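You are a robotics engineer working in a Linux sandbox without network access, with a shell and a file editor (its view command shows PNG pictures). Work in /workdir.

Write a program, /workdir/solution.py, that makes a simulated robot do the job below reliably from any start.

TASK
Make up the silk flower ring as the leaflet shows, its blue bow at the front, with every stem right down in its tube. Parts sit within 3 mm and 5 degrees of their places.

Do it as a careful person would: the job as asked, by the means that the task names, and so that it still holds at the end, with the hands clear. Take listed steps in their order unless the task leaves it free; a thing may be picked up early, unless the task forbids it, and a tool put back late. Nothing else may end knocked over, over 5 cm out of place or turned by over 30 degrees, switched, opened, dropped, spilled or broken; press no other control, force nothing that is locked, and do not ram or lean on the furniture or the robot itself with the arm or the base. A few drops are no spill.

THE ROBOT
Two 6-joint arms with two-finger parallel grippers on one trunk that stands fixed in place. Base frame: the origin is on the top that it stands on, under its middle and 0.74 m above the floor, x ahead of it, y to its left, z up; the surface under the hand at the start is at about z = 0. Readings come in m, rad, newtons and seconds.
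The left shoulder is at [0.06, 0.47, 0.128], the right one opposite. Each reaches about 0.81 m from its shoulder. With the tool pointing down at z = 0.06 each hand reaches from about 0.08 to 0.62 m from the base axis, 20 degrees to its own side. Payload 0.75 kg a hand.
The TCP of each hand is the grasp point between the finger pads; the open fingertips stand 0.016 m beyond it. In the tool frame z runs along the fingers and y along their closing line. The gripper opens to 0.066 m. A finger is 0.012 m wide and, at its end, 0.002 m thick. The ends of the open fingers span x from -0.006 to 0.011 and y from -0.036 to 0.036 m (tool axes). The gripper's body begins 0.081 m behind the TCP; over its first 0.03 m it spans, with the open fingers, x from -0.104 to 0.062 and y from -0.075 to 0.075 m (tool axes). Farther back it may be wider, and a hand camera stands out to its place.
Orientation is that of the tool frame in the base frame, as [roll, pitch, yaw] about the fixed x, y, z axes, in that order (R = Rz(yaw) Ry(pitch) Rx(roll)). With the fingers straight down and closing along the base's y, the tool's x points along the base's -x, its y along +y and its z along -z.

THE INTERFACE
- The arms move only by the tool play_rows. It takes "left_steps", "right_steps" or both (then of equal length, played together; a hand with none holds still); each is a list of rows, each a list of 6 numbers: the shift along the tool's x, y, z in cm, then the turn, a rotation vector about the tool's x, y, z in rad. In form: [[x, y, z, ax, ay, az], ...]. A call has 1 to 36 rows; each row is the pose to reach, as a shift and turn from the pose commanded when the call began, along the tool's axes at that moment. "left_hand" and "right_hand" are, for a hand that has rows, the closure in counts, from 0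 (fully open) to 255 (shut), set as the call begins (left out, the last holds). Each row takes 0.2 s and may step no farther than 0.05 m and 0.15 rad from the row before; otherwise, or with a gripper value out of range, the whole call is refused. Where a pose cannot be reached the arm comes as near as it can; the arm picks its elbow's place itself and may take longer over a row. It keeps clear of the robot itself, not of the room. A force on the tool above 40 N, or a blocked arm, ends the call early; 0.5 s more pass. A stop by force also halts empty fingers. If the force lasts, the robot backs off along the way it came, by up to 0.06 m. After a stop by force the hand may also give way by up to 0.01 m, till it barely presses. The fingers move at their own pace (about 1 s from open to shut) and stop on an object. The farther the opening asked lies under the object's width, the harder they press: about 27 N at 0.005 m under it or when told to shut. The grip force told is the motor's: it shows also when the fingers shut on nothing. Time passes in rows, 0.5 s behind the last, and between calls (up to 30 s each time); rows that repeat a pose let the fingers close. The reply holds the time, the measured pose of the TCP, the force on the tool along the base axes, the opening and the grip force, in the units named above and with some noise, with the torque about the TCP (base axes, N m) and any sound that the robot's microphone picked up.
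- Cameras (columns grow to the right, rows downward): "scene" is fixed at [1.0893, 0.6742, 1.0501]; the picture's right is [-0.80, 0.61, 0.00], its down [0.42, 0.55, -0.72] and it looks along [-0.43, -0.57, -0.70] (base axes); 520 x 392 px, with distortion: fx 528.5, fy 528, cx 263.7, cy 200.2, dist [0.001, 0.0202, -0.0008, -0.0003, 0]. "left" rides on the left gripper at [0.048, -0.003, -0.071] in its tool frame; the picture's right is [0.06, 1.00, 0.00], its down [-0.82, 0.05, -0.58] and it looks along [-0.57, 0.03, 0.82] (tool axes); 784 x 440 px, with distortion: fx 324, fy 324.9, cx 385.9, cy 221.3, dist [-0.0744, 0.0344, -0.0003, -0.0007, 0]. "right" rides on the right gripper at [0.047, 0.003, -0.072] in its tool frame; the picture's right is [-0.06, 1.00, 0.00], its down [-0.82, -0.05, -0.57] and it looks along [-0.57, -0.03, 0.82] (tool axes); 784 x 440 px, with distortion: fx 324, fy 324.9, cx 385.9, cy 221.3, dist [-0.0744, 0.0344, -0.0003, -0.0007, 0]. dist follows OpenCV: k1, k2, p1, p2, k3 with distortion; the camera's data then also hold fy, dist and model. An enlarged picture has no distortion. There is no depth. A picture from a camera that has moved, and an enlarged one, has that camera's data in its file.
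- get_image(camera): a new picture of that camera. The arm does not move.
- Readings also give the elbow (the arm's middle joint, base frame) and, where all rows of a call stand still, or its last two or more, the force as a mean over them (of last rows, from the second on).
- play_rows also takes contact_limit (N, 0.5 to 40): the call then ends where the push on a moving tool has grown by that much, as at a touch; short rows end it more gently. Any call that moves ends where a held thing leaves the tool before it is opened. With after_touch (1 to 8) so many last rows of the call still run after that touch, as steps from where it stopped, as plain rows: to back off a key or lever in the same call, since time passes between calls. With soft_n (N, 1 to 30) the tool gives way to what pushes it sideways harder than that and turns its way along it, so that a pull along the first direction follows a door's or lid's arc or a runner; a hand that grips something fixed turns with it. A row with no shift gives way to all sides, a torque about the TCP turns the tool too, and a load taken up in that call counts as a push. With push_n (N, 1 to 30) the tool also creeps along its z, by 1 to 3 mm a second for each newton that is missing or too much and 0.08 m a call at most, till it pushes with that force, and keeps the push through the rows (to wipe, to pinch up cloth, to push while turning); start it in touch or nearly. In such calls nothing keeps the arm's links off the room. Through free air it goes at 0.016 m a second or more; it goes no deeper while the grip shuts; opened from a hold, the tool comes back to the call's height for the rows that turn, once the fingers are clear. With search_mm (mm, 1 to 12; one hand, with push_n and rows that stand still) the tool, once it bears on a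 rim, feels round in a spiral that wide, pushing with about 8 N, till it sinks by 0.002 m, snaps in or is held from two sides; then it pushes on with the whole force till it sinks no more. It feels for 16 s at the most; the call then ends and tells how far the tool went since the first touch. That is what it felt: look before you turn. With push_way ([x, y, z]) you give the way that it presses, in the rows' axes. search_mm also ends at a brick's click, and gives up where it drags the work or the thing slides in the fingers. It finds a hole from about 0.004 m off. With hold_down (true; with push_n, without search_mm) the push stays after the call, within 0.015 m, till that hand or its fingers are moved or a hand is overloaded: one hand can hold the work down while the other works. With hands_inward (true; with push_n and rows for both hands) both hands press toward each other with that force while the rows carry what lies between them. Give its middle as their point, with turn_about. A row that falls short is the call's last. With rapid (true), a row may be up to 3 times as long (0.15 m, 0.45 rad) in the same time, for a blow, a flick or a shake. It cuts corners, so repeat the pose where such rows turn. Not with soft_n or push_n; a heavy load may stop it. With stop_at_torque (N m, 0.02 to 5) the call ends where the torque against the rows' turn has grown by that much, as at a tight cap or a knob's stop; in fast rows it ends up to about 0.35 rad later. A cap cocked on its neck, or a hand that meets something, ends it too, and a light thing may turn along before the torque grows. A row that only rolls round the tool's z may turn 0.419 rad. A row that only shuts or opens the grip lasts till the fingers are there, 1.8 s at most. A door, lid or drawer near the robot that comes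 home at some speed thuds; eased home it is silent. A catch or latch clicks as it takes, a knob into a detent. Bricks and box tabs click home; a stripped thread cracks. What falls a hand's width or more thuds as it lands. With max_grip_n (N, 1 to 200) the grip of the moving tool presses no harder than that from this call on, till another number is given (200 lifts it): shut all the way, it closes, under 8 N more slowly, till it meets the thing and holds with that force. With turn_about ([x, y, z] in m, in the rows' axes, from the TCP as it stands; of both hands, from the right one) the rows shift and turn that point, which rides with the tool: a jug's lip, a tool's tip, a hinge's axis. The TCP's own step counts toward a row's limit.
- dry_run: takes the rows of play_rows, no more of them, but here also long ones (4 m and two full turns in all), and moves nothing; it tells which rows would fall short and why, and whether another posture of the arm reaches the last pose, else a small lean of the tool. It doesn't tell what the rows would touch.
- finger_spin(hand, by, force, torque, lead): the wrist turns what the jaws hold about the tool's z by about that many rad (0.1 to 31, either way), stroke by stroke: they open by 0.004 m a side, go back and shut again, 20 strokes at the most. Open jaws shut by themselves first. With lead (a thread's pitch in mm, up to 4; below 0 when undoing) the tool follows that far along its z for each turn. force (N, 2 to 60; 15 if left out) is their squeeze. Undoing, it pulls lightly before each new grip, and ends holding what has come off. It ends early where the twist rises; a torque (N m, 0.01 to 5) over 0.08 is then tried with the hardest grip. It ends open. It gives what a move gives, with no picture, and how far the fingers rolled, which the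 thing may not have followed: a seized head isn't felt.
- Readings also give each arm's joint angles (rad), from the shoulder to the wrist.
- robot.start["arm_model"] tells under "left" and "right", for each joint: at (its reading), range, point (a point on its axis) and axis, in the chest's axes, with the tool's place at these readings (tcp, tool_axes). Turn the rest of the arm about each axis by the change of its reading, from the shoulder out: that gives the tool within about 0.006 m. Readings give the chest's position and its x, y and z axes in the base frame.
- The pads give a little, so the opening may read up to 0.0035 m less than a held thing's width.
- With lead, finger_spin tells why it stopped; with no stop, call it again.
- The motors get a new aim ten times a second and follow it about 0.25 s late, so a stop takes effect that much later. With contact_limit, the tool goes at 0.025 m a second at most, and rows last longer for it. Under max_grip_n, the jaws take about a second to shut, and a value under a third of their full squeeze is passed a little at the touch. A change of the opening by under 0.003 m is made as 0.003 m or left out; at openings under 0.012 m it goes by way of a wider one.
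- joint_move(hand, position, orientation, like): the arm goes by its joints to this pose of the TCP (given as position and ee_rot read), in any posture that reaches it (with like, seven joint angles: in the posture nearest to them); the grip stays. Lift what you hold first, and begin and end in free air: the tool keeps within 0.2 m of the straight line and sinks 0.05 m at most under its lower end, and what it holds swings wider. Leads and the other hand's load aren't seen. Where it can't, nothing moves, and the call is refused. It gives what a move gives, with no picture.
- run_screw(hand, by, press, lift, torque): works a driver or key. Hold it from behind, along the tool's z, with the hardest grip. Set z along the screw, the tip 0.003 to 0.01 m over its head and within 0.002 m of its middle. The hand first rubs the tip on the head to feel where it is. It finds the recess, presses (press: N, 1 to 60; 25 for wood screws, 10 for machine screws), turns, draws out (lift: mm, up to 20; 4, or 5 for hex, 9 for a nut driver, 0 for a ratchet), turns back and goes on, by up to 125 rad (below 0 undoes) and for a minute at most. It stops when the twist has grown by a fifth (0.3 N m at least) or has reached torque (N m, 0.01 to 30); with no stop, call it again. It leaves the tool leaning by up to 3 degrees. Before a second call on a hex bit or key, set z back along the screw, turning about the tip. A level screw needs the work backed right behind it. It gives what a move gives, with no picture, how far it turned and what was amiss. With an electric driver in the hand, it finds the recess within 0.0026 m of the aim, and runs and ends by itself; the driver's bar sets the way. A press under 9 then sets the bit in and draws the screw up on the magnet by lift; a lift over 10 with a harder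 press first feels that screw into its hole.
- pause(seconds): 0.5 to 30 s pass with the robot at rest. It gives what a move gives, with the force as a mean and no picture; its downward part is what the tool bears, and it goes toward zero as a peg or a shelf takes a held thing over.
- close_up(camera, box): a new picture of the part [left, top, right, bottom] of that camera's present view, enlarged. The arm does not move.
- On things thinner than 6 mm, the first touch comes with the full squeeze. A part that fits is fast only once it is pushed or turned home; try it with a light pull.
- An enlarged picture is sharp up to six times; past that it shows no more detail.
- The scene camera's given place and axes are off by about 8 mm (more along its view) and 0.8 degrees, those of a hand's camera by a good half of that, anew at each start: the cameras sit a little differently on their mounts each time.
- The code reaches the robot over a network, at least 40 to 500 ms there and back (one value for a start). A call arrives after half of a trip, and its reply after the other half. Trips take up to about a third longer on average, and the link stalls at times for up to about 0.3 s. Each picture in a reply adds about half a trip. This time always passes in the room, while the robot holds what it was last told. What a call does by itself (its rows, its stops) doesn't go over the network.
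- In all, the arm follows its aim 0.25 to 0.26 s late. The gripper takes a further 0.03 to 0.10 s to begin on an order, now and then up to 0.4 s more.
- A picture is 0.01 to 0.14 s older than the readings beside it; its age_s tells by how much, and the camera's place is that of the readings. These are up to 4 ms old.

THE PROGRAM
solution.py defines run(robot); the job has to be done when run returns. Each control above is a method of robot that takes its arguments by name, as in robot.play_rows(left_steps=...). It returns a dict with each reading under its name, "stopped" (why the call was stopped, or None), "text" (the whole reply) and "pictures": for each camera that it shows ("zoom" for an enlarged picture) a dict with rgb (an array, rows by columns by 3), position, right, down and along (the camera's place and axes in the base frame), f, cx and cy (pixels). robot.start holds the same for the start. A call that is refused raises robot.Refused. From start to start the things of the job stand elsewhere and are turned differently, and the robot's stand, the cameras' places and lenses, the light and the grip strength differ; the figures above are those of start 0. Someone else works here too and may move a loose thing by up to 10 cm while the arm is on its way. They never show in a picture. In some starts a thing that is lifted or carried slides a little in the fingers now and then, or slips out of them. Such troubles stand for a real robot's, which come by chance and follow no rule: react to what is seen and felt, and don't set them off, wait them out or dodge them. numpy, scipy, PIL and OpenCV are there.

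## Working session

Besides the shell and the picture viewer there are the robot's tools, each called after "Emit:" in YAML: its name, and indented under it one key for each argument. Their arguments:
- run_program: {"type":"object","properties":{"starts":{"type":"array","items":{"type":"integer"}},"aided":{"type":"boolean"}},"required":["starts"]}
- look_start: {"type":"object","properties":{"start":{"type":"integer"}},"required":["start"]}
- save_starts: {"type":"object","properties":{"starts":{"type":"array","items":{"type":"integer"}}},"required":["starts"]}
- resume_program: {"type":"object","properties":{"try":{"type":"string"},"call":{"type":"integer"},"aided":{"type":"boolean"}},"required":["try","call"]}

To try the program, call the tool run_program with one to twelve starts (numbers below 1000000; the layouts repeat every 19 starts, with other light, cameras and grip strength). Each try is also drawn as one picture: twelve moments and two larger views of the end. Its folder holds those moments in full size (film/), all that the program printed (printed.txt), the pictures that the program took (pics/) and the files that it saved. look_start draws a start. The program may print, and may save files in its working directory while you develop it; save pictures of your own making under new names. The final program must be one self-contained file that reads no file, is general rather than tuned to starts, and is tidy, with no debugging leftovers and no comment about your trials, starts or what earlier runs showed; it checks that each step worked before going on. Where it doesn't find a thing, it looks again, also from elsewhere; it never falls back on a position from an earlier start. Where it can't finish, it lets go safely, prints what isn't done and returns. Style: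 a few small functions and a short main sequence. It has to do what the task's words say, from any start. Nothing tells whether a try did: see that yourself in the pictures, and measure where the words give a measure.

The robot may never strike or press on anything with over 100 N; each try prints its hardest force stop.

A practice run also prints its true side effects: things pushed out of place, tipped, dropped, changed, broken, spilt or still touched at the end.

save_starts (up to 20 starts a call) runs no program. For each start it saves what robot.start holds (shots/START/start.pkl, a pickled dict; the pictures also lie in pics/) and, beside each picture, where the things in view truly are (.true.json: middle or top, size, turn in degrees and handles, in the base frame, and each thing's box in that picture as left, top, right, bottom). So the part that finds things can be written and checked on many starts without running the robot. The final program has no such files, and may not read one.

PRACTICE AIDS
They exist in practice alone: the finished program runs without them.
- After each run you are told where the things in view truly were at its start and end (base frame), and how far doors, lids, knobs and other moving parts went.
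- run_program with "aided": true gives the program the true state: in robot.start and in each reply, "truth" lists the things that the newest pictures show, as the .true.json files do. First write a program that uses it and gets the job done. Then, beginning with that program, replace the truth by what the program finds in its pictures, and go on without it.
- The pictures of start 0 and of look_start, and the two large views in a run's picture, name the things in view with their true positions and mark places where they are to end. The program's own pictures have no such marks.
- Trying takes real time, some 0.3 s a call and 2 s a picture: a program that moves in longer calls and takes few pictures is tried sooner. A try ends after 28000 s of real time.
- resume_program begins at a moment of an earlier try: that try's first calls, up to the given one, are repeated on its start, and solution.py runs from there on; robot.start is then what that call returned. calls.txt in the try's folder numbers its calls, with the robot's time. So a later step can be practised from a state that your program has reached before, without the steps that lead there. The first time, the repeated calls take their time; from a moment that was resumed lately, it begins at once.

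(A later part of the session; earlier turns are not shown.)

View /workdir/v/m.png

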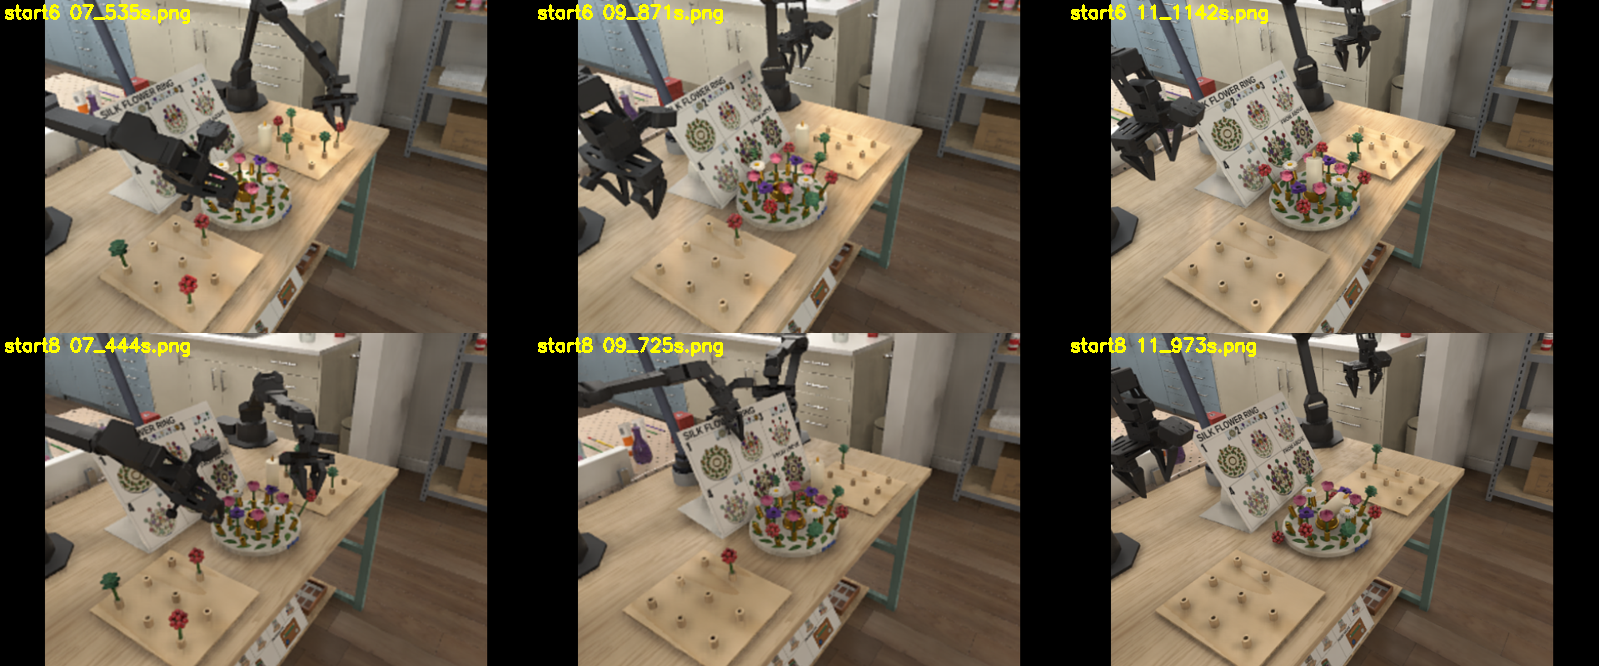

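```bash
cd /workdir && f(){ awk -v a=$2 -v b=$3 '{n=substr($1,2)+0} n>=a && n<=b' runs/013_start$1/notes.txt | grep -vE " reg | off |hover|shank|near" | sed -E 's/ +/ /g' | cut -c1-125; echo; }; f 8 932 1130; grep -n "JOB 13 13" runs/013_start4/notes.txt | tail -1; f 4 1395 1537; f 7 634 642;
```

```text
[932] seen [-0.19 2.13 -1.73] None [11, 11] [ -3.99 11.28 0.49 107.85 31.81 -0. ]
[932] TRUTH eucalyptus sprig [ 0.52 1.88 -0.24] 25 [0.013, 0.114] [0.457, -0.033, 0.027] 86.
[932] JOB 10 10 berry sprig left 5 0.59 [362.91 246.66 10.91]
[932] watch 39 0.68 [ 0.23 -0.2 0.29] 0.85 0.
[940] approach [-0.81 0.53 -0.36] [ 0.76 0.84 1.59 0.64 0.96 -0.57]
[943] width 27.5 [ 0.42 -0.24 -0.38 0.2 0.06 2.24]
[956] gauge high [0, 25] [ 2.94 15.39 1.03 160.67 -33.37 0. ] 27.5 [-4.3 4.7 -1.8]
[961] gauge high [4, 25, 25] [ 3.96 2.16 0.14 23.36 -55.28 0. ] 27.5 [-4.3 4.7 -1.8]
[972] gauge low [4, 25] [ 0.14 -0.06 0. 2.32 4.98 -0. ] 27.5 [ 0.3 -0.4 1.9]
[977] gauge low [4, 25, 20] [ 0.16 -0.03 0. -0.94 4.33 0. ] 27.5 [ 0.3 -0.4 1.9]
[981] mid [ 0.08 -0.02 18.5 -1.47 -1.18 -1.85]
[990] gauge mid [5, 21] [ 0.05 -0.1 0. 4.18 4.87 -0. ] 27.5 [ 0.3 -0.1 3.5]
[995] gauge mid [5, 21, 7] [ 0.05 -0.1 0. 1.28 4.54 -0. ] 27.5 [ 0.3 -0.1 3.5]
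[995] in [ 0.19 0.18 18.36 -1.46 -1.59 -2.12] False
[997] RETRY
[997] watch 39 0.61 [ 0.23 -0.2 0.37] 0.85 0.
[1010] gauge high [7, 25] [ -0.59 14.33 1.03 163.79 9.92 -0. ] 27. [-5.1 4.6 -4. ]
[1015] gauge high [3, 25, 25] [ 0.6 -0.28 0. 7.85 -1.41 0. ] 27. [-5.1 4.6 -4. ]
[1026] gauge low [10, 23] [ 1.07 -9.39 0.15 -61.62 -8.64 -0. ] 27. [0.6 0.1 2.2]
[1036] mid [-0.45 1.56 18.27 0.77 -0.07 0.69]
[1045] gauge mid [0, 17] [-0.05 -0.02 0. -0.17 0.07 -0. ] 27. [0.6 0.7 3.3]
[1050] gauge mid [3, 19, 8] [-1.43 9.83 0.16 63.06 9.29 -0. ] 27. [0.6 0.7 3.3]
[1050] in [-0.08 1.86 18.28 0.59 -0.96 0.81] False
[1052] RETRY
[1052] watch 39 0.57 [ 0.16 -0.13 0.37] 0.85 0.
[1065] gauge high [8, 25] [-2.39 6.95 0.29 86.49 3.8 -0. ] 27. [-4.7 5.2 -2.2]
[1070] gauge high [0, 25, 25] [-2. 9.51 0.13 56.41 9.11 -0. ] 27. [-4.7 5.2 -2.2]
[1081] gauge low [14, 23] [ -0.51 -8.42 0.05 -37.68 1.25 0. ] 27. [-0.8 0.5 2.2]
[1085] mid [-0.33 0.74 18.29 1.57 1.46 4.28]
[1094] gauge mid [11, 14] [ 0.4 -11.46 0.35 -95.33 -8.75 -0. ] 27. [0.9 0.7 3.3]
[1094] in [ 0.59 -10.6 18.6 -94.07 -8.7 4.26] True
[1096] RETRY
[1096] watch 39 0.4 [ 0.51 -0.32 0.29] 0.7 0.22
[1109] gauge high [0, 19] [ -3.09 15.42 1.08 153.06 67.61 -0. ] 27. [-5.3 5.5 -3. ]
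[1114] gauge high [2, 19, 25] [ 3.96 8.3 0.12 43.48 -36.74 0. ] 27. [-5.3 5.5 -3. ]
[1114] RETRY
[1114] watch 39 0.29 [ 0.23 -0.28 0.37] 0.85 0.44
[1116] FORCED
[1118] full [ 1.69 0.54 -2.08 -3.94 -2.12 -0.49] [1.1 0.3 5.4]
[1130] seen None None [24, 3] [ 7.66 12.04 0.64 68.74 -108.78 0. ]
[1130] TRUTH silk anemone pick [ 44.01 -38.04 -2.63] 2 [0.019, 0.106] [0.457, -0.033, 0.027] 86.
[1130] JOB 13 11 eucalyptus sprig left 15 0.39 [543.23 239.4 9.86]
[1130] watch 42 0.25 [ 0.05 -0.22 0.37] 0.57 0.

522:[1385] JOB 13 13 eucalyptus sprig right 15 2.99 [375.77  23.01  22.98]
[1402] width 39.2 [-0.73 0.88 3.09 -1.64 0.96 2.13]
[1415] gauge high [17, 25] [ 2.19 -2.05 0.03 -24.52 -12.43 -0. ] 39.2 [6.9 4.6 1.8]
[1426] gauge low [8, 7] [-4.28 1.14 0. 5.42 -0.44 -0. ] 39.1 [1.8 0.7 3.6]
[1431] gauge low [7, 7, 7] [-4.52 1.74 0.01 15.81 5.27 -0. ] 39.1 [1.8 0.7 3.6]
[1431] RETRY
[1431] watch 49 0.1 [0.14 0.33 0.29] 0.85 0.67
[1444] gauge high [0, 18] [ 29.19 0.78 6.08 10.24 -399.98 0. ] 39.1 [-5.8 -3. -2.1]
[1449] gauge high [0, 18, 25] [ 29.46 -0.38 6.38 -21.37 -409.52 -0. ] 39.1 [-5.8 -3. -2.1]
[1460] gauge low [0, 8] [ -2.66 0.16 0.03 1. -25.68 0. ] 38.8 [1.4 0.1 3.7]
[1465] gauge low [0, 8, 8] [ -2.51 0.98 0.05 -0.52 -36.32 -0. ] 38.8 [1.4 0.1 3.7]
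[1465] RETRY
[1465] watch 49 0.09 [0.11 0.21 0.37] 0.85 0.67
[1478] gauge high [0, 24] [ 31.54 0.91 7.12 12.2 -433.19 0. ] 38.9 [5.8 3.2 1.3]
[1483] gauge high [0, 25, 25] [ 31.71 -3.32 7.4 -44.54 -439.77 -0. ] 38.9 [5.8 3.2 1.3]
[1494] gauge low [0, 6] [-3.21 0.02 0. 1.17 3.69 -0. ] 38.5 [ 0.7 -0.4 2.6]
[1499] gauge low [0, 6, 7] [ -3.17 1.73 0.01 7.88 -10.49 0. ] 38.5 [ 0.7 -0.4 2.6]
[1509] mid [ 2.21 -3.72 22.72 1.05 -6.7 -6.29]
[1518] gauge mid [0, 15] [ -3.19 -0.01 0.08 2.14 -45.73 0. ] 38.6 [-3. -4.2 14.1]
[1523] gauge mid [0, 16, 14] [ -3.34 4.18 0.17 46.31 -46.74 0. ] 38.6 [-3. -4.2 14.1]
[1523] in [ -0.56 -0.09 24.59 46.95 -55.29 -8.38] True
[1525] full [ 3.89 -2.46 -0.77 -2.96 -12.36 -0.34] [2.1 1.1 5.3]
[1537] seen None None [0, 13] [ 0.73 0.07 0.09 1.64 -48.47 0. ]
[1537] TRUTH berry sprig [-1.23 -2.46 0.76] 26 [0.013, 0.117] [0.494, -0.037, 0.027] 89.
[1537] JOB 11 11 eucalyptus sprig left 15 0.59 [455.06 166.32 10.12]
[1537] watch 37 0.4 [ 0.06 -0.2 0.37] 0.78 0.

[634] seen [ 1.03 -1.96 0.83] [ 2.96 -0.48 -0.87] [12, 12] [-0.13 0.06 0.03 21.73 16.43 -0. ]
[634] TRUTH silk anemone pick [ 0.54 -0.49 0.5 ] 2 [0.019, 0.106] [0.49, -0.035, 0.027] 94.
[634] JOB 4 4 daisy right 10 0.8 [ 454.26 -355.52 8.64]
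[634] watch 40 0.52 [0.08 0.19 0.37] 0.85 0.
[642] approach None [-0.61 0.2 0.01 0.17 0.79 -0.45]
[642] TROUBLE the daisy is not where it was seen
```

```bash
cd /workdir; ls; wc -l src/*.py exp/*.py; cat src/a_geom.py src/b_view.py src/c_arm.py
```

```text
D.pkl
an1.py
an2.pkl
an2.py
an3.py
ca1.py
col1.py
dl.py
exp
fin1.py
g.pkl
g5.py
g6.py
geo0.py
geo1.py
geo2.py
geo3.py
geo4.py
gv.py
kin0.py
mont.py
o1.txt
o2.txt
pics
pl1.py
pl2.py
runs
shots
sm.py
solution.py
src
src_v1
start0
sv1.py
t1.py
t10.py
t11.py
t12.py
t2.py
t3.py
t4.py
t5.py
t6.py
t7.py
t8.py
t9.py
tl.py
v
  105 src/a_geom.py
  170 src/b_view.py
  177 src/c_arm.py
  105 src/d_ring.py
   37 src/dev.py
  130 src/e_parts.py
   82 src/f_plan.py
  131 src/g_cell.py
  135 src/h_job.py
   45 exp/base.py
   22 exp/e1.py
   20 exp/e2.py
   30 exp/e3.py
   36 exp/e4.py
   21 exp/e5.py
   38 exp/e6.py
   10 exp/e7.py
   11 exp/e8.py
 1305 total
from collections import namedtuple
from itertools import combinations, product

import cv2
import numpy as np
from scipy.optimize import least_squares
from scipy.spatial.transform import Rotation

X, Y, Z = np.eye(3)
UP = Z


class Trouble(Exception):
    """A step did not work."""


# ---------------------------------------------------------------- geometry

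def unit(v):
    return v / (np.linalg.norm(v, axis=-1, keepdims=True) + 1e-12)


def dot(a, b):
    return (a * b).sum(-1, keepdims=True)


def angle(a, b):
    return np.degrees(np.arccos(np.clip(a @ b, -1, 1)))


def heading(a):
    return np.stack([np.cos(a), np.sin(a), np.zeros_like(a)], -1)


def turn(v):
    return cv2.Rodrigues(np.asarray(v, float))[0]


def rotvec(R):
    return Rotation.from_matrix(R).as_rotvec()


def frame(R=np.eye(3), p=(0, 0, 0)):
    T = np.eye(4)
    T[:3, :3], T[:3, 3] = R, p
    return T


def inverse(T):
    return frame(T[:3, :3].T, -T[:3, :3].T @ T[:3, 3])


def apply(T, points):
    return np.asarray(points) @ T[:3, :3].T + T[:3, 3]


def nudge(x):
    return frame(turn(x[3:]), x[:3])


def difference(A, B):
    """The nudge, in A's axes, that takes frame A to frame B."""
    D = inverse(A) @ B
    return np.r_[D[:3, 3], rotvec(D[:3, :3])]


def shifted(T, by):
    return frame(T[:3, :3], T[:3, 3] + by)


def across(v, axis):
    """The direction of v's part that is square to axis."""
    return unit(v - axis * dot(v, axis))


def leaning(axis, way, degrees):
    """The tool pointing down an axis, its fingers leaning toward `way` and its camera behind them."""
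    way = across(way, axis)
    return frame(np.stack([-way, np.cross(axis, way), -axis], 1) @ turn(Y * -np.radians(degrees)))


def standing(foot, axis, way=X):
    """The frame of a round part: z along its axis, x toward `way`."""
    way = across(way, axis)
    return frame(np.stack([way, np.cross(axis, way), axis], 1), foot)


def meeting(eyes, rays, weights=1.0):
    """The point nearest to some rays."""
    M = (np.eye(3) - rays[:, :, None] * rays[:, None]) * np.reshape(weights, (-1, 1, 1))
    return np.linalg.solve(M.sum(0) + np.eye(3) * 1e-9, np.einsum('nij,nj->i', M, eyes))


def robust_fit(misfit, prior, scale):
    """Gauss-Newton from zero: outlier-proof misfits and a plain prior term."""
    x = np.zeros(len(scale))
    for _ in range(5):
        r, e = misfit(x), prior(x)
        steps = x + np.diag(scale) * 1e-3
        J = np.stack([misfit(s) - r for s in steps], 1) * 1e3
        K = np.stack([prior(s) - e for s in steps], 1) * 1e3
        w = 1 / (1 + r * r)
        x = x - scale * np.linalg.solve(J.T @ (J * w[:, None]) + K.T @ K, J.T @ (r * w) + K.T @ e)
    return x


# ---------------------------------------------------------------- pictures

def ramp(v, zero, one):
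    return np.clip((v - zero) / (one - zero), 0, 1)


# Hue, its half width (degrees) and least saturation, in the plane of log(r/g) and log(b/g).
HUES = {'purple': (70, 20, 0.3), 'pink': (33, 15, 0.3), 'red': (-3, 20, 0.35), 'gold': (-70, 27, 0.45),
        'green': (-119, 22, 0.25), 'teal': (-163, 21, 0.25), 'blue': (122, 22, 0.35)}


def colour_mask(rgb, colour):
    r, g, b = np.moveaxis(rgb + 4, 2, 0)
    if colour == 'black':
        return ramp(r + g + b, 260, 190)
    x, y = np.log(r / g) - 0.06, np.log(b / g) + 0.12
    if colour == 'cream':
        return ramp(np.hypot(x, y), 0.16, 0.08) * ramp(g, 80, 120)
    hue, width, least = HUES[colour]
    off = np.abs((np.degrees(np.arctan2(y, x)) - hue + 180) % 360 - 180)
    return ramp(off, width + 4, width - 4) * ramp(np.hypot(x, y), least * 0.7, least * 1.3)


class View:
    """A picture with its lens and its camera's frame."""

    def __init__(self, data):
        axes = np.array([data['right'], data['down'], data['along']], float).T
        self.pose = frame(turn(rotvec(axes)), data['position'])
        self.focal = np.array([data['f'], data.get('fy', data['f'])])
        self.middle = np.array([data['cx'], data['cy']])
        self.dist = np.array(data.get('dist', [0] * 5), float)
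        self.rgb = cv2.GaussianBlur(data['rgb'].astype(np.float32), (0, 0), 0.6)
        self.size = np.array(self.rgb.shape[1::-1])
        self.masks = {}

    @property
    def eye(self):
        return self.pose[:3, 3]

    def mask(self, colour):
        if colour not in self.masks:
            self.masks[colour] = colour_mask(self.rgb, colour)
        return self.masks[colour]

    def project(self, points, pose=None):
        T = self.pose if pose is None else pose
        q = (np.asarray(points) - T[:3, 3]) @ T[:3, :3]
        depth = np.maximum(q[..., 2], 1e-3)
        x, y = q[..., 0] / depth, q[..., 1] / depth
        k1, k2, p1, p2, k3 = self.dist
        r2 = np.minimum(x * x + y * y, 4)
        g = 1 + r2 * (k1 + r2 * (k2 + r2 * k3))
        return np.stack([x * g + 2 * p1 * x * y + p2 * (r2 + 2 * x * x),
                         y * g + 2 * p2 * x * y + p1 * (r2 + 2 * y * y)], -1) * self.focal + self.middle

    def rays(self, pixels):
        flat = (np.asarray(pixels, float) - self.middle) / self.focal
        xy = cv2.undistortPoints(flat.reshape(-1, 1, 2), np.eye(3), self.dist).reshape(-1, 2)
        return unit(np.c_[xy, np.ones(len(xy))] @ self.pose[:3, :3].T).reshape(flat.shape[:-1] + (3,))

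    def scale(self, point):
        """Pixels per metre at a point."""
        return self.focal[0] / max((point - self.eye) @ self.pose[:3, 2], 0.01)

    def shows(self, pixels, margin=0):
        return ((pixels >= margin) & (pixels <= self.size - 1 - margin)).all(-1)

    def patches(self, colour):
        """The ray through the middle of each whole patch of a colour, and the patch's angular radius."""
        solid = cv2.morphologyEx((self.mask(colour) > 0.5).astype(np.uint8), cv2.MORPH_CLOSE, np.ones((3, 3)))
        found = []
        for contour in cv2.findContours(solid, cv2.RETR_EXTERNAL, cv2.CHAIN_APPROX_SIMPLE)[0]:
            hull = cv2.convexHull(contour)[:, 0]
            if cv2.contourArea(contour) > max(6, 0.55 * cv2.contourArea(hull)) and self.shows(hull, 1).all():
                rays = self.rays(hull)
                R = leaning(-unit(rays.mean(0)), self.pose[:3, 0], 0)[:3, :3]
                m = cv2.moments(np.float32(1e3 * (rays @ R)[:, :2] / (rays @ R)[:, 2:]))
                found.append(np.r_[unit(R @ [m['m10'], m['m01'], m['m00'] * 1e3]), np.sqrt(m['m00'] / np.pi) / 1e3])
        return np.reshape(found, (-1, 4))

    def edges(self, colour, outline, reach):
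        """Seek a colour's border across an outline; gives pixels, normals and which were found."""
        points, tangents, outward = outline
        u = self.project(points)
        t = unit(self.project(points + tangents * 1e-4) - u)
        n = np.stack([-t[:, 1], t[:, 0]], 1)
        n *= np.sign(dot(n, self.project(points + outward * 1e-4) - u))
        s = np.arange(-round(reach) - 3, round(reach) + 3.1, 0.5)
        cut = u[:, None] + n[:, None] * s[:, None]
        c, m = sample(self.rgb, cut), sample(self.mask(colour), cut)
        step = np.linalg.norm(c[:, 7:-5] - c[:, 5:-7], axis=2)
        score = step * np.clip(m[:, 2:-10] - m[:, 10:-2] - 0.2, 0, 1)
        best = np.clip(score.argmax(1)[:, None] + np.arange(-3, 4), 0, step.shape[1] - 1)
        w = np.take_along_axis(step, best, 1) ** 3 + 1e-9
        offset = (w * s[6:-6][best]).sum(1) / w.sum(1)
        found = (score.max(1) > 2) & self.shows(cut, 1).all(1)
        return u + n * offset[:, None], n, found

    def snap(self, colour, outline, reaches, spread):
        """Move the camera's frame till the outline lies on the picture's edges; gives the points that do."""
        first = self.pose
        for reach in reaches:
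            points = outline[0]
            pixels, n, found = self.edges(colour, outline, reach)
            x = robust_fit(
                lambda x: dot(self.project(points, self.pose @ nudge(x)) - pixels, n)[found, 0] * 3 / reach,
                lambda x: difference(first, self.pose @ nudge(x)) / spread, spread)
            self.pose = self.pose @ nudge(x)
        return found & (np.abs(dot(self.project(points) - pixels, n)[:, 0]) < 1.0)

    def slide(self, colour, inside, outside, nudges, reach):
        """Coarse search: the camera frame that puts the colour on `inside` and none on `outside`."""
        soft = cv2.GaussianBlur(self.mask(colour), (0, 0), 2.5)
        d = np.arange(-reach, reach + 1, 2.0)
        shifts = np.stack(np.meshgrid(d, d), -1).reshape(-1, 2)
        tries = []
        for x in nudges:
            u, v = (self.project(p, self.pose @ nudge(x)) for p in (inside, outside))
            score = sample(soft, u + shifts[:, None]).mean(1) - sample(soft, v + shifts[:, None]).mean(1)
            tries.append((score.max(), u + shifts[score.argmax()]))
        return max(tries, key=lambda t: t[0])[1]

    def settle(self, points, pixels, spread):
        seen = self.shows(pixels)
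        x = least_squares(lambda x: np.r_[(self.project(points, self.pose @ nudge(x)) - pixels)[seen].ravel(),
                                          x / spread], np.zeros(6), x_scale=spread).x
        self.pose = self.pose @ nudge(x)


def picture(robot, camera, lens, points=None):
    """A new picture; with points, enlarged round where the camera's lens shows them."""
    if points is None:
        return View(robot.get_image(camera=camera)['pictures'][camera])
    u = lens.project(points)
    half = np.clip(((u.max(0) - u.min(0)) / lens.size).max(), 1 / 6, 1) * lens.size / 2
    middle = np.clip((u.max(0) + u.min(0)) / 2, half, lens.size - half)
    return View(robot.close_up(camera=camera, box=np.r_[middle - half, middle + half].tolist())['pictures']['zoom'])


def sample(image, pixels):
    p = np.clip(pixels, -9999, 9999).astype(np.float32)
    return cv2.remap(image, p[..., 0], p[..., 1], cv2.INTER_LINEAR)


def spread(metres, degrees):
    return np.r_[np.ones(3) * metres, np.ones(3) * np.radians(degrees)]


def joined(outlines):
    return tuple(np.concatenate(part) for part in zip(*outlines))


def cylinder_sides(eye, origin, axis, radius, stations):
    """The two straight borders of a cylinder as seen from eye: points, tangents, outward normals."""
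    v = eye - origin - axis * ((eye - origin) @ axis)
    c = min(radius / np.linalg.norm(v), 1)
    side = np.cross(axis, unit(v)) * np.sqrt(1 - c * c)
    n = np.repeat([unit(v) * c + side, unit(v) * c - side], len(stations), 0)
    return origin + np.tile(stations, 2)[:, None] * axis + n * radius, np.tile(axis, (len(n), 1)), n


def cylinder_rim(eye, middle, axis, radius, count):
    """The part of an end's rim that borders the cylinder as seen from eye; axis points out of that end."""
    near = unit(eye - middle - axis * ((eye - middle) @ axis))
    a = np.linspace(-1.2, 1.2, count)[:, None]
    m = (np.cos(a) * near + np.sin(a) * np.cross(axis, near)) * -np.sign((eye - middle) @ axis)
    return middle + m * radius, np.cross(axis, m), unit(m + axis)


# ---------------------------------------------------------------- arms

UPPER_ARM = np.array([0.05955, 0, 0.3])
FOREARM, HAND, JAWS, STRAIGHTEST = 0.3, 0.19974, 0.066, 0.42


class Arm:
    """One arm: its calibrated kinematics, and moves that allow for the joints' friction."""

    def __init__(self, robot, side):
        self.robot, self.side = robot, side
        self.sign = 1 if side == 'left' else -1
        self.shoulder = np.array([0.06, 0.47 * self.sign, 0.128])
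        self.errors, self.fix, self.flange = np.zeros(8), np.eye(4), np.eye(4)
        self.lag = np.array([[-2, -4.8, -4.8, -4, -4, -3], [2, -0.7, -0.4, 4, 3, 3]]) * 1e-3
        self.read(robot.start)
        self.command = self.reading
        self.lens = View(robot.start['pictures'][side])
        self.mount = self.given = inverse(self.reading) @ self.lens.pose

    def chain(self, q):
        """The tool's frame, a point on each joint's axis, and the axes."""
        R, axes = np.eye(3), []
        for j, axis in enumerate((Z, Y, Y, Z, Y, Z)):
            R = R @ turn(axis * q[j])
            axes.append(R @ axis)
            if j == 1:
                elbow = self.shoulder + R @ UPPER_ARM
            if j == 2:
                wrist = elbow + R[:, 2] * FOREARM
        return frame(R, wrist + R[:, 2] * HAND), np.repeat([self.shoulder, elbow, wrist], 2, 0), np.array(axes)

    def load(self, q):
        """Gravity's torque on shoulder and elbow, N m."""
        T, at, axes = self.chain(q)
        parts = np.array([at[0] * .35 + at[2] * .65, at[2] * .4 + at[4] * .6, at[4] + T[:3, 2] * 0.085])
        out = np.cross(axes[1], UP)
        return np.array([((parts - at[0]) @ out).sum(), ((parts[1:] - at[2]) @ out).sum()]) * 7.5

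    def bend(self, q):
        return self.errors[:6] + np.r_[0, self.errors[6:] * self.load(q), 0, 0, 0]

    def tool(self, q=None):
        """Where the tool truly is at these motor angles."""
        q = self.q if q is None else q
        return self.fix @ self.chain(q + self.bend(q))[0] @ self.flange

    def posture(self, T):
        """Joint angles for a tool frame, and how far the wrist is from the shoulder."""
        T = inverse(self.fix) @ T
        w = T[:3, 3] - T[:3, 2] * HAND - self.shoulder
        a, offset, far = np.linalg.norm(UPPER_ARM), np.arctan2(*UPPER_ARM[::2]), np.linalg.norm(w)
        b = np.arccos(np.clip((far ** 2 - a ** 2 - FOREARM ** 2) / (2 * a * FOREARM), -1, 0.98))
        q = [np.arctan2(w[1], w[0]), np.arctan2(np.hypot(*w[:2]), w[2]) - offset
             - np.arctan2(FOREARM * np.sin(b), a + FOREARM * np.cos(b)), b + offset]
        M = (turn(Z * q[0]) @ turn(Y * (q[1] + q[2]))).T @ T[:3, :3]
        wrist = np.arctan2([M[1, 2], np.hypot(*M[2, :2]), M[2, 1]], [M[0, 2], M[2, 2], -M[2, 0]])
        return np.r_[q, wrist], far

    def solve(self, T, q, point=np.zeros(3), axis=Z):
        """Motor angles near q for a tool frame: exact in `point`, nearly so in `axis`, lax in the spin about it."""
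        T, q, point = inverse(self.fix) @ T @ inverse(self.flange), q.copy(), apply(self.flange, point)
        goal, along = apply(T, point), T[:3, :3] @ axis
        weigh = np.eye(3) / 0.008 - np.outer(along, along) * (1 / 0.008 - 1 / 0.06)
        for _ in range(12):
            now, at, axes = self.chain(q + self.bend(q))
            p = apply(now, point)
            J = np.r_[np.cross(axes, p - at).T / 2e-4, weigh @ axes.T]
            r = np.r_[(goal - p) / 2e-4, weigh @ rotvec(T[:3, :3] @ now[:3, :3].T)]
            H, g = J.T @ J + np.eye(6) * 4, J.T @ r
            if q[2] + np.linalg.solve(H, g)[2] < STRAIGHTEST:
                H[2, 2] += 1e10
                g[2] += 1e10 * (STRAIGHTEST - q[2])
            step = np.linalg.solve(H, g)
            q += step / max(1, np.abs(step).max() / 0.3)
            if np.abs(step).max() < 3e-4:
                break
        return q

    def read(self, reply):
        get = lambda name: np.array(reply[f'{self.side}_{name}'])
        self.q = get('joint angles')[[0, 1, 3, 4, 5, 6]] * [-self.sign, 1, 1, -self.sign, 1, -self.sign]
        self.width = float(get('gripper_width'))
        self.force = get('ft_force')  # dev
        self.refine(frame(Rotation.from_euler('xyz', get('ee_rot')).as_matrix(), get('position')))

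    def refine(self, reading):
        """Bring the joint angles in line with a pose reading, which is finer than theirs."""
        T, at, axes = self.chain(self.q)
        J = np.r_[np.cross(axes, T[:3, 3] - at).T * 4, axes.T / 3, np.eye(6) / 4]
        r = np.r_[(reading - T)[:3, 3] * 4, rotvec(reading[:3, :3] @ T[:3, :3].T) / 3, np.zeros(6)]
        self.q, self.reading = self.q + np.linalg.lstsq(J, r, rcond=None)[0], reading

    def play(self, poses, opening=None, **options):
        """Command these poses, one a row; gives the reason if the call was stopped."""
        rows, last = [], np.zeros(6)
        for T in poses:
            row = difference(self.command, T) * [100, 100, 100, 1, 1, 1]
            n = int(max(np.linalg.norm((row - last)[:3]) / 4.5, np.linalg.norm((row - last)[3:]) / 0.14)) + 1
            rows += [(last + (row - last) * (k + 1) / n).tolist() for k in range(n)]
            last = row
        if len(rows) > 36:
            half = len(poses) // 2
            return self.play(poses[:half], opening, **options) or self.play(poses[half:], **options)
        if opening is not None:
            options[self.side + '_hand'] = int(np.clip(round(255 * (1 - opening / JAWS)), 0, 255))
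        reply = self.robot.play_rows(**{self.side + '_steps': rows}, **options)
        self.read(reply)
        self.command = self.reading if reply['stopped'] else poses[-1]
        return reply['stopped']

    def anchor(self, lift=0.0):
        """Make the commanded pose a known one."""
        T = shifted(self.reading, UP * lift)
        self.read(self.robot.joint_move(hand=self.side, position=T[:3, 3].tolist(),
                                        orientation=Rotation.from_matrix(T[:3, :3]).as_euler('xyz').tolist()))
        self.command = T

    def follow(self, path, learn=True, **options):
        """Lead the motors along joint angles, each command ahead of its joint by what friction holds back."""
        scale = lambda q: np.r_[1, np.maximum(self.load(q), 2), 1, 1, 1]
        at, way, aims = self.q, np.zeros(6), []
        for q in path:
            moves = np.abs(q - at) > 6e-4
            way, at = np.where(moves, np.sign(q - at), way), np.where(moves, q, at)
            aims.append(q + scale(q) * (self.lag.mean(0) + way * (self.lag[1] - self.lag[0]) / 2))
        begin = self.q  # dev
        stopped = self.play([self.chain(q)[0] for q in aims + aims[-1:] * 2], **options)
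        keep('follow', side=self.side, begin=begin, path=np.array(path), aims=np.array(aims), end=self.q, way=way, scale=scale(self.q), learn=learn, lag=self.lag.copy(), stopped=stopped)  # dev
        short = path[-1] - self.q
        if learn and not stopped and np.abs(short).max() < 0.05:
            for j in np.flatnonzero(way):
                self.lag[int(way[j] > 0), j] += 0.35 * np.clip(short[j], -0.008, 0.008) / scale(self.q)[j]
        return stopped

    def route(self, frames, point, axis, step):
        """Joint angles that take a point straight through these tool frames, the wrist's joints turning evenly."""
        path = [self.q]
        for B in frames:
            first, last = path[-1], self.solve(B, self.posture(B)[0], point, axis)
            a, b = apply(self.tool(first), point), apply(B, point)
            n = int(max(np.linalg.norm(b - a), np.abs(last - first).max() * 0.33) / step) + 1
            parts = np.arange(1, n + 1) / n
            for part in np.r_[parts[:-1], 1 - 0.4 / n, 1 - 0.1 / n, 1] if B is frames[-1] else parts:
                q = first + (last - first) * part
                T = self.tool(q)
                path.append(self.solve(shifted(T, a + (b - a) * part - apply(T, point)), q, point, axis))
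        return path[1:]

    def go(self, frames, point=np.zeros(3), axis=Z, step=0.04, within=None, **options):
        """Move through tool frames; with `within`, correct till the point is that near its place across the axis."""
        stopped = self.follow(self.route(frames, point, axis, step), **options)
        for _ in range(3 if within else 0):
            off = (apply(self.tool(), point) - apply(frames[-1], point)) @ frames[-1][:3, :3]
            note('      off', off * 1000, axis)  # dev
            if stopped or np.linalg.norm(off - axis * (off @ axis) * 0.75) < within:
                break
            stopped = self.follow(self.route(frames[-1:], point, axis, step), **options)
        return stopped

    def grip(self, opening, rows=4, **options):
        return self.play([self.command] * rows, opening, **options)

    def aimed(self, eye, target):
        """The tool frame that has the hand's camera at eye, looking at target."""
        T = leaning(UP, target - eye, angle(unit(target - eye), -UP) - 35)
        return shifted(T, eye - apply(T, self.mount[:3, 3]))

    def look(self, points=None):
        """A picture from the hand's camera, enlarged round these points if any are given."""
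        self.lens.pose = self.tool() @ self.mount
        view = picture(self.robot, self.side, self.lens, points)
        self.refine(view.pose @ inverse(self.given))
        view.pose = self.tool() @ self.mount
        keep('look', id=view.id, pose=view.pose, side=self.side, q=self.q)  # dev
        return view
```

```bash
cd /workdir; cat src/d_ring.py src/e_parts.py
```

```text
# ---------------------------------------------------------------- the ring base, and calibration on it

TUBE_RADIUS, TUBE_LEAN = 0.0072, np.radians(22)
DECK, SEAT_RADII, SEAT_TOP = 0.020, (0.0278, 0.0325), 0.0264
INNER, OUTER = heading(np.arange(8) * np.pi / 4), heading((np.arange(8) + 0.5) * np.pi / 4)
MOUTHS = np.r_[INNER * 0.0728 + UP * 0.050, OUTER * 0.1130 + UP * 0.0508]
AXES = np.r_[np.tile(UP, (8, 1)), OUTER * np.sin(TUBE_LEAN) + UP * np.cos(TUBE_LEAN)]
BRASS = np.r_[MOUTHS - AXES * 0.005, MOUTHS - AXES * 0.015, MOUTHS - AXES * 0.025, INNER * 0.03 + UP * 0.024]
PLAIN = np.r_[OUTER * 0.046, INNER * 0.046, INNER * 0.112, OUTER * 0.073] + UP * DECK


def ring_outline(ring, eye):
    """The borders of the brass tubes and of the cup's seat."""
    eye, parts = apply(inverse(ring), eye), []
    for mouth, axis in zip(MOUTHS, AXES):
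        parts.append(cylinder_sides(eye, mouth, -axis, TUBE_RADIUS, np.linspace(0.003, 0.025, 6)))
        parts.append(cylinder_rim(eye, mouth - axis * 3e-4, axis, TUBE_RADIUS - 3e-4, 5))
    for radius, side in zip(SEAT_RADII, (-1, 1)):
        m = heading(np.arange(24) * np.pi / 12)
        faces = dot(m * side, eye - m * radius) > 0
        parts.append((m * radius + UP * np.where(faces, DECK, SEAT_TOP), np.cross(UP, m),
                      m * side + UP * np.where(faces, -1, 1)))
    points, tangents, outward = joined(parts)
    return apply(ring, points), tangents @ ring[:3, :3].T, outward @ ring[:3, :3].T


def register(view, ring, coarse=False):
    """Correct a view's camera frame by the ring; gives how many edge points agree."""
    slack = spread(0.01, 3) if coarse else spread(0.002, 0.5)
    if coarse:
        nudges = [[0, 0, d, 0, 0, a] for d in (-0.012, 0, 0.012) for a in np.radians(np.arange(-8, 9, 2))]
        brass = apply(ring, BRASS)
        view.settle(brass, view.slide('gold', brass, apply(ring, PLAIN), nudges, 56), slack)
    for reaches in ((7, 5), (3, 2)):
        agree = view.snap('gold', ring_outline(ring, view.eye), reaches, slack)
    return int(agree.sum())


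def finger_outline(opening):
    """The borders of both fingertips as the hand's camera sees them, in the tool frame."""
    back, mid = np.linspace(0.002, 0.02, 8)[:, None], np.linspace(0.002, 0.008, 5)[:, None]
    parts = []
    for side in (1, -1):
        for corner, s, way, out in (([-0.0015, 0, 0.016], back, [-0.317, 0.076, -1], [0, -1, 0]),
                                    ([-0.0015, 0, 0.016], mid, [1, 0, 0], [0, -1, 0]),
                                    ([0.0085, 0.0015, 0.016], back, [0.207, 0.409, -1], [1, 0, 0.5])):
            line = (np.array(corner) + Y * opening / 2 + s * way, way + 0 * s, out + 0 * s)
            parts.append([part * [1, side, 1] for part in line])
    return joined(parts)


def measure_mount(arm, view):
    """The camera's frame in the tool frame, from where it shows the open fingertips; None if unclear."""
    keep, view.pose = view.pose, arm.mount
    outline, slack = finger_outline(arm.width), spread(0.006, 0.1)
    points, margin = outline[0], unit(outline[2]) * 0.0015
    nudges = [[0, 0, d, 0, 0, 0] for d in np.arange(-0.02, 0.021, 0.002)]
    view.settle(points - margin, view.slide('black', points - margin, points + margin, nudges, 50), slack)
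    agree = view.snap('black', outline, (6, 4, 3, 2), slack)
    mount, view.pose = view.pose, keep
    return mount if agree.mean() > 0.7 else None


def find_ring(view, near=None):
    """The ring's frame, but for which eighth is its front, from the brass in a view."""
    soft = cv2.GaussianBlur(view.mask('gold'), (0, 0), max(view.scale(np.array([0.47, 0, 0])) * 0.003, 0.8))
    best = (0, None)
    x, y = (np.arange(0.3, 0.66, 0.004), np.arange(-0.3, 0.3, 0.004)) if near is None else \
        near[:2, 3, None] + np.arange(-0.02, 0.021, 0.002)
    places = np.stack(np.meshgrid(x, y, [0]), -1).reshape(-1, 1, 3)
    for yaw in np.radians(np.arange(-22.5, 22.5, 2.5)):
        on, off = (sample(soft, view.project(places + p @ turn(UP * yaw).T)).mean(1) for p in (BRASS, PLAIN))
        k = np.argmax(on - off)
        best = max(best, ((on - off)[k], frame(turn(UP * yaw), places[k, 0])), key=lambda b: b[0])
    return best[1] if best[0] > 0.12 else None


def face_bow(views, ring):
    """The ring's frame turned by eighths till its x points at the bow; None if no view shows it."""
    bow = np.array([heading(np.linspace(-0.18, 0.18, 15)) * r + UP * 0.012 for r in np.arange(0.124, 0.14, 0.002)])
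    rings = [ring @ frame(turn(UP * k * np.pi / 4)) for k in range(8)]
    blue = [max(sample(v.mask('blue'), v.project(apply(T, bow))).max(0).mean() for v in views) for T in rings]
    note('bow', np.array(blue))  # dev
    return rings[np.argmax(blue)] if max(blue) > 0.2 else None


def calibrate(arm, mount, ring, sightings):
    """Fit the joints' offsets and sag, the arm's foot and its hand to views registered on the ring."""
    slack = np.r_[0.05, 0.02, 0.02, 0.05, 0.03, 0.08, 0.001, 0.002,
                  0.02, 0.02, 0.004, 0.006, 0.006, 1e-4, spread(0.0007, 0.25)]
    points, foot = apply(ring, BRASS), frame(p=arm.shoulder)

    def misfit(x):
        arm.errors, arm.fix = x[:8], foot @ nudge(x[8:14]) @ inverse(foot)
        arm.flange, arm.mount = frame(p=x[14:17]), frame(turn(x[17:])) @ mount
        out = [x / slack]
        for q, view in sightings:
            pixels = view.project(points)
            out.append((view.project(points, arm.tool(q) @ arm.mount) - pixels)[view.shows(pixels)].ravel() / 0.7)
        return np.concatenate(out)

    x = least_squares(misfit, np.zeros(20), x_scale=slack, max_nfev=12).x
    note('fit', x * 1000) if len(sightings) > 6 else 0  # dev
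    return np.sqrt((misfit(x)[20:] ** 2).mean())


# ---------------------------------------------------------------- the parts, and how they are seen

# Lengths run up from the part's foot. The mark is the coloured patch by which a part is found,
# the shank is what goes into its place, and span is the stretch of the shank that can be seen.
Kind = namedtuple('Kind', 'name length radius hold colour mark mark_radius shank shank_colour span')
STEM = (0.003, 'green', (0.004, 0.052))
DAISY = Kind('daisy', 0.082, 0.0220, 0.076, 'gold', 0.079, 0.0058, *STEM)
ROSE = Kind('rose', 0.090, 0.0190, 0.078, 'pink', 0.079, 0.0166, *STEM)
ANEMONE = Kind('anemone', 0.085, 0.0210, 0.076, 'purple', 0.0753, 0.0184, *STEM)
BERRY = Kind('berry sprig', 0.092, 0.0175, 0.077, 'red', 0.076, 0.0170, *STEM)
EUCALYPTUS = Kind('eucalyptus sprig', 0.089, 0.0200, 0.077, 'teal', 0.077, 0.0176, *STEM)
CUP = Kind('candle cup', 0.029, 0.0262, 0.024, 'gold', 0.0145, 0.0285, 0.0262, 'gold', (0.003, 0.026))
CANDLE = Kind('candle', 0.0905, 0.0212, 0.080, 'gold', 0.100, 0.0055, 0.0212, 'cream', (0.004, 0.070))
KINDS = (DAISY, ROSE, ANEMONE, BERRY, EUCALYPTUS, CUP, CANDLE)
BOARD = 0.0095

# The leaflet, in the ring's frame: the tubes count from the bow, anticlockwise from above.
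Place = namedtuple('Place', 'kind mouth axis depth')
PATTERN = [DAISY, ROSE, ANEMONE, ROSE] * 2 + [BERRY, EUCALYPTUS] * 4
PLACES = [Place(kind, mouth, axis, 0.030) for kind, mouth, axis in zip(PATTERN, MOUTHS, AXES)]
PLACES += [Place(CUP, UP * SEAT_TOP, UP, 0.0064), Place(CANDLE, UP * 0.049, UP, 0.026)]
STEPS = ([16, 0, 7, 5, 6, 1, 3, 2, 4], [8, 15, 14, 9, 10, 13, 11, 12], [17])


class Part:
    def __init__(self, kind, pose):
        self.kind, self.pose, self.place, self.home = kind, pose, None, False

    @property
    def mark(self):
        return apply(self.pose, UP * self.kind.mark)


def spot(view, part, within):
    """How far from its expected place a view shows a part's mark, square to the line of sight; else None."""
    to = part.mark - view.eye
    offs = [p[:3] * (p[:3] @ to) - to for p in view.patches(part.kind.colour)
            if abs(p[3] * np.linalg.norm(to) / part.kind.mark_radius - 1) < 0.25]
    return min((off for off in offs if np.linalg.norm(off) < within), key=np.linalg.norm, default=None)


def marks(views, kind, ring, low, high):
    """Points between two heights where views agree on a patch of this kind's colour and size, the surest first."""
    seen = np.reshape([np.r_[view.eye, p] for view in views for p in view.patches(kind.colour)], (-1, 7))
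    guess = seen[:, :3] + seen[:, 3:6] * kind.mark_radius / seen[:, 6:]
    seen = seen[(np.abs(guess - [0.45, 0, 0.07]) < [0.4, 0.7, 0.15]).all(1)]
    if kind.colour == 'gold':
        brass = apply(ring, np.r_[BRASS, [UP * DECK]])
        seen = seen[np.linalg.norm(np.cross(seen[:, None, 3:6], brass - seen[:, None, :3]), axis=2).min(1) > 0.01]
    eyes, rays, near = seen[:, :3], seen[:, 3:6], seen[:, 6] / kind.mark_radius
    groups, used, found = [], np.zeros(len(seen), bool), []
    for pair in map(list, combinations(range(len(seen)), 2)):
        if abs(rays[pair[0]] @ rays[pair[1]]) < 0.97:
            point = meeting(eyes[pair], rays[pair], near[pair])
            to = point - eyes
            agree = (np.linalg.norm(np.cross(rays, to), axis=1) < 0.004) & (abs(dot(rays, to)[:, 0] * near - 1) < 0.25)
            groups += [agree] * int(agree[pair].all() and low < point[2] < high)
    for agree in sorted(groups, key=lambda g: -g.sum()):
        if (agree & ~used).sum() >= max(2, agree.sum() * 0.7):
            found.append(meeting(eyes[agree], rays[agree], near[agree]))
            used |= agree
    return found


def standing_parts(views, ring):
    """The parts that these views show upright on a rack or on the table."""
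    parts = []
    for kind in KINDS:
        low, wanted = -0.005 if kind in (CUP, CANDLE) else BOARD - 0.005, sum(p.kind is kind for p in PLACES)
        for mark in marks(views, kind, ring, kind.mark + low, kind.mark + BOARD + 0.005):
            pose = frame(p=mark - UP * kind.mark)
            apart = all(np.hypot(*(p.mark - mark)[:2]) > 0.03 for p in parts) and np.hypot(*(mark - ring[:3, 3])[:2]) > 0.14
            if wanted and apart and max(gauge(views, kind, pose, (0.005,))[1]) >= 8:
                parts.append(Part(kind, pose))
                wanted -= 1
    return parts


def shank_points(view, kind, pose, reach):
    """Seek a part's shank near a pose; gives points of its axis, and the normals of the planes they are seen in."""
    foot, axis = pose[:3, 3], pose[:3, 2]
    side, cell = np.cross(axis, foot - view.eye), 2e-4
    half, side = kind.shank / np.sqrt(max(1 - kind.shank ** 2 / (side @ side), 0.5)), unit(side)
    s, t = np.linspace(*kind.span, 25), np.arange(-reach, reach, cell)
    grid = foot + s[:, None, None] * axis + t[:, None] * side
    at = lambda image, by: sample(image, view.project(grid + side * by))
    blur = max(1.5 / view.scale(foot), 5e-4)
    left, right = (np.linalg.norm(at(view.rgb, by + blur) - at(view.rgb, by - blur), axis=2) for by in (-half, half))
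    inside = [at(view.mask(kind.shank_colour), half * k) for k in (-0.6, 0, 0.6)]
    fit = np.mean(inside, 0) * (left * right) ** 0.25 * view.shows(view.project(grid), 2)
    tops, slopes = np.arange(-0.4, 0.4, 0.01) * reach, np.arange(-1, 1, 0.008) * reach / 0.075
    lines = (tops[:, None, None] + slopes[:, None] * (kind.hold - s)).reshape(-1, len(s))
    lines = np.clip(np.round((lines + reach) / cell).astype(int), 5, len(t) - 6)
    near = lines[fit[np.arange(len(s)), lines].sum(1).argmax()][:, None] + np.arange(-4, 5)
    w = np.take_along_axis(fit, near, 1)
    seen = w.max(1) > max(2.0, 0.5 * np.sort(w.max(1))[-6])
    points = foot + s[:, None] * axis + ((w ** 8 * t[near]).sum(1) / (w ** 8 + 1e-9).sum(1))[:, None] * side
    return s[seen, None] * Z, unit(np.cross(axis, points[seen] - view.eye))


def rim_points(view, kind, pose, reach):
    """Likewise for the cup, by points of its border."""
    foot, axis = pose[:3, 3], pose[:3, 2]
    outline = joined([cylinder_sides(view.eye, foot, axis, kind.radius, np.linspace(*kind.span, 6)),
                      cylinder_rim(view.eye, foot + axis * (kind.length - 3e-4), axis, kind.radius - 3e-4, 16),
                      cylinder_rim(view.eye, foot + axis * 3e-4, -axis, kind.radius - 3e-4, 12)])
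    pixels, _, seen = view.edges(kind.shank_colour, outline, min(reach / 2, 0.005) * view.scale(foot))
    return apply(inverse(pose), outline[0])[seen], unit(np.cross(view.rays(pixels), outline[1]))[seen]


def gauge(views, kind, pose, reaches):
    """Correct a part's pose by its shank; also gives how many points of each view agree."""
    grip, slack = frame(p=UP * kind.hold), np.r_[0.003, 0.002, 1e-5, np.radians([4, 6, 1e-3])]
    if kind in (CUP, CANDLE):
        slack = np.r_[0.003, 0.001, 0.002 if kind is CUP else 1e-5, np.radians([1.2, 2.5, 1e-3])]
    moved, now = lambda x: pose @ grip @ nudge(x) @ inverse(grip), pose
    for reach in reaches:
        seen = [(view.eye, *(rim_points if kind is CUP else shank_points)(view, kind, now, reach)) for view in views]
        offs = lambda T: [dot(apply(T, points) - eye, normals)[:, 0] for eye, points, normals in seen]
        x = robust_fit(lambda x: np.concatenate(offs(moved(x))) / (reach / 12), lambda x: x / slack, slack)
        now = moved(x)
    return now, [int((abs(off) < 7e-4).sum()) for off in offs(now)]


def pinned(views, agree, pose):
    """Whether two views show a part's shank well, and from sides far enough apart."""
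    sides = [across(view.eye - pose[:3, 3], pose[:3, 2]) for view, n in zip(views, agree) if n >= 9]
    return any(np.linalg.norm(np.cross(a, b)) > 0.45 for a, b in combinations(sides, 2))
```

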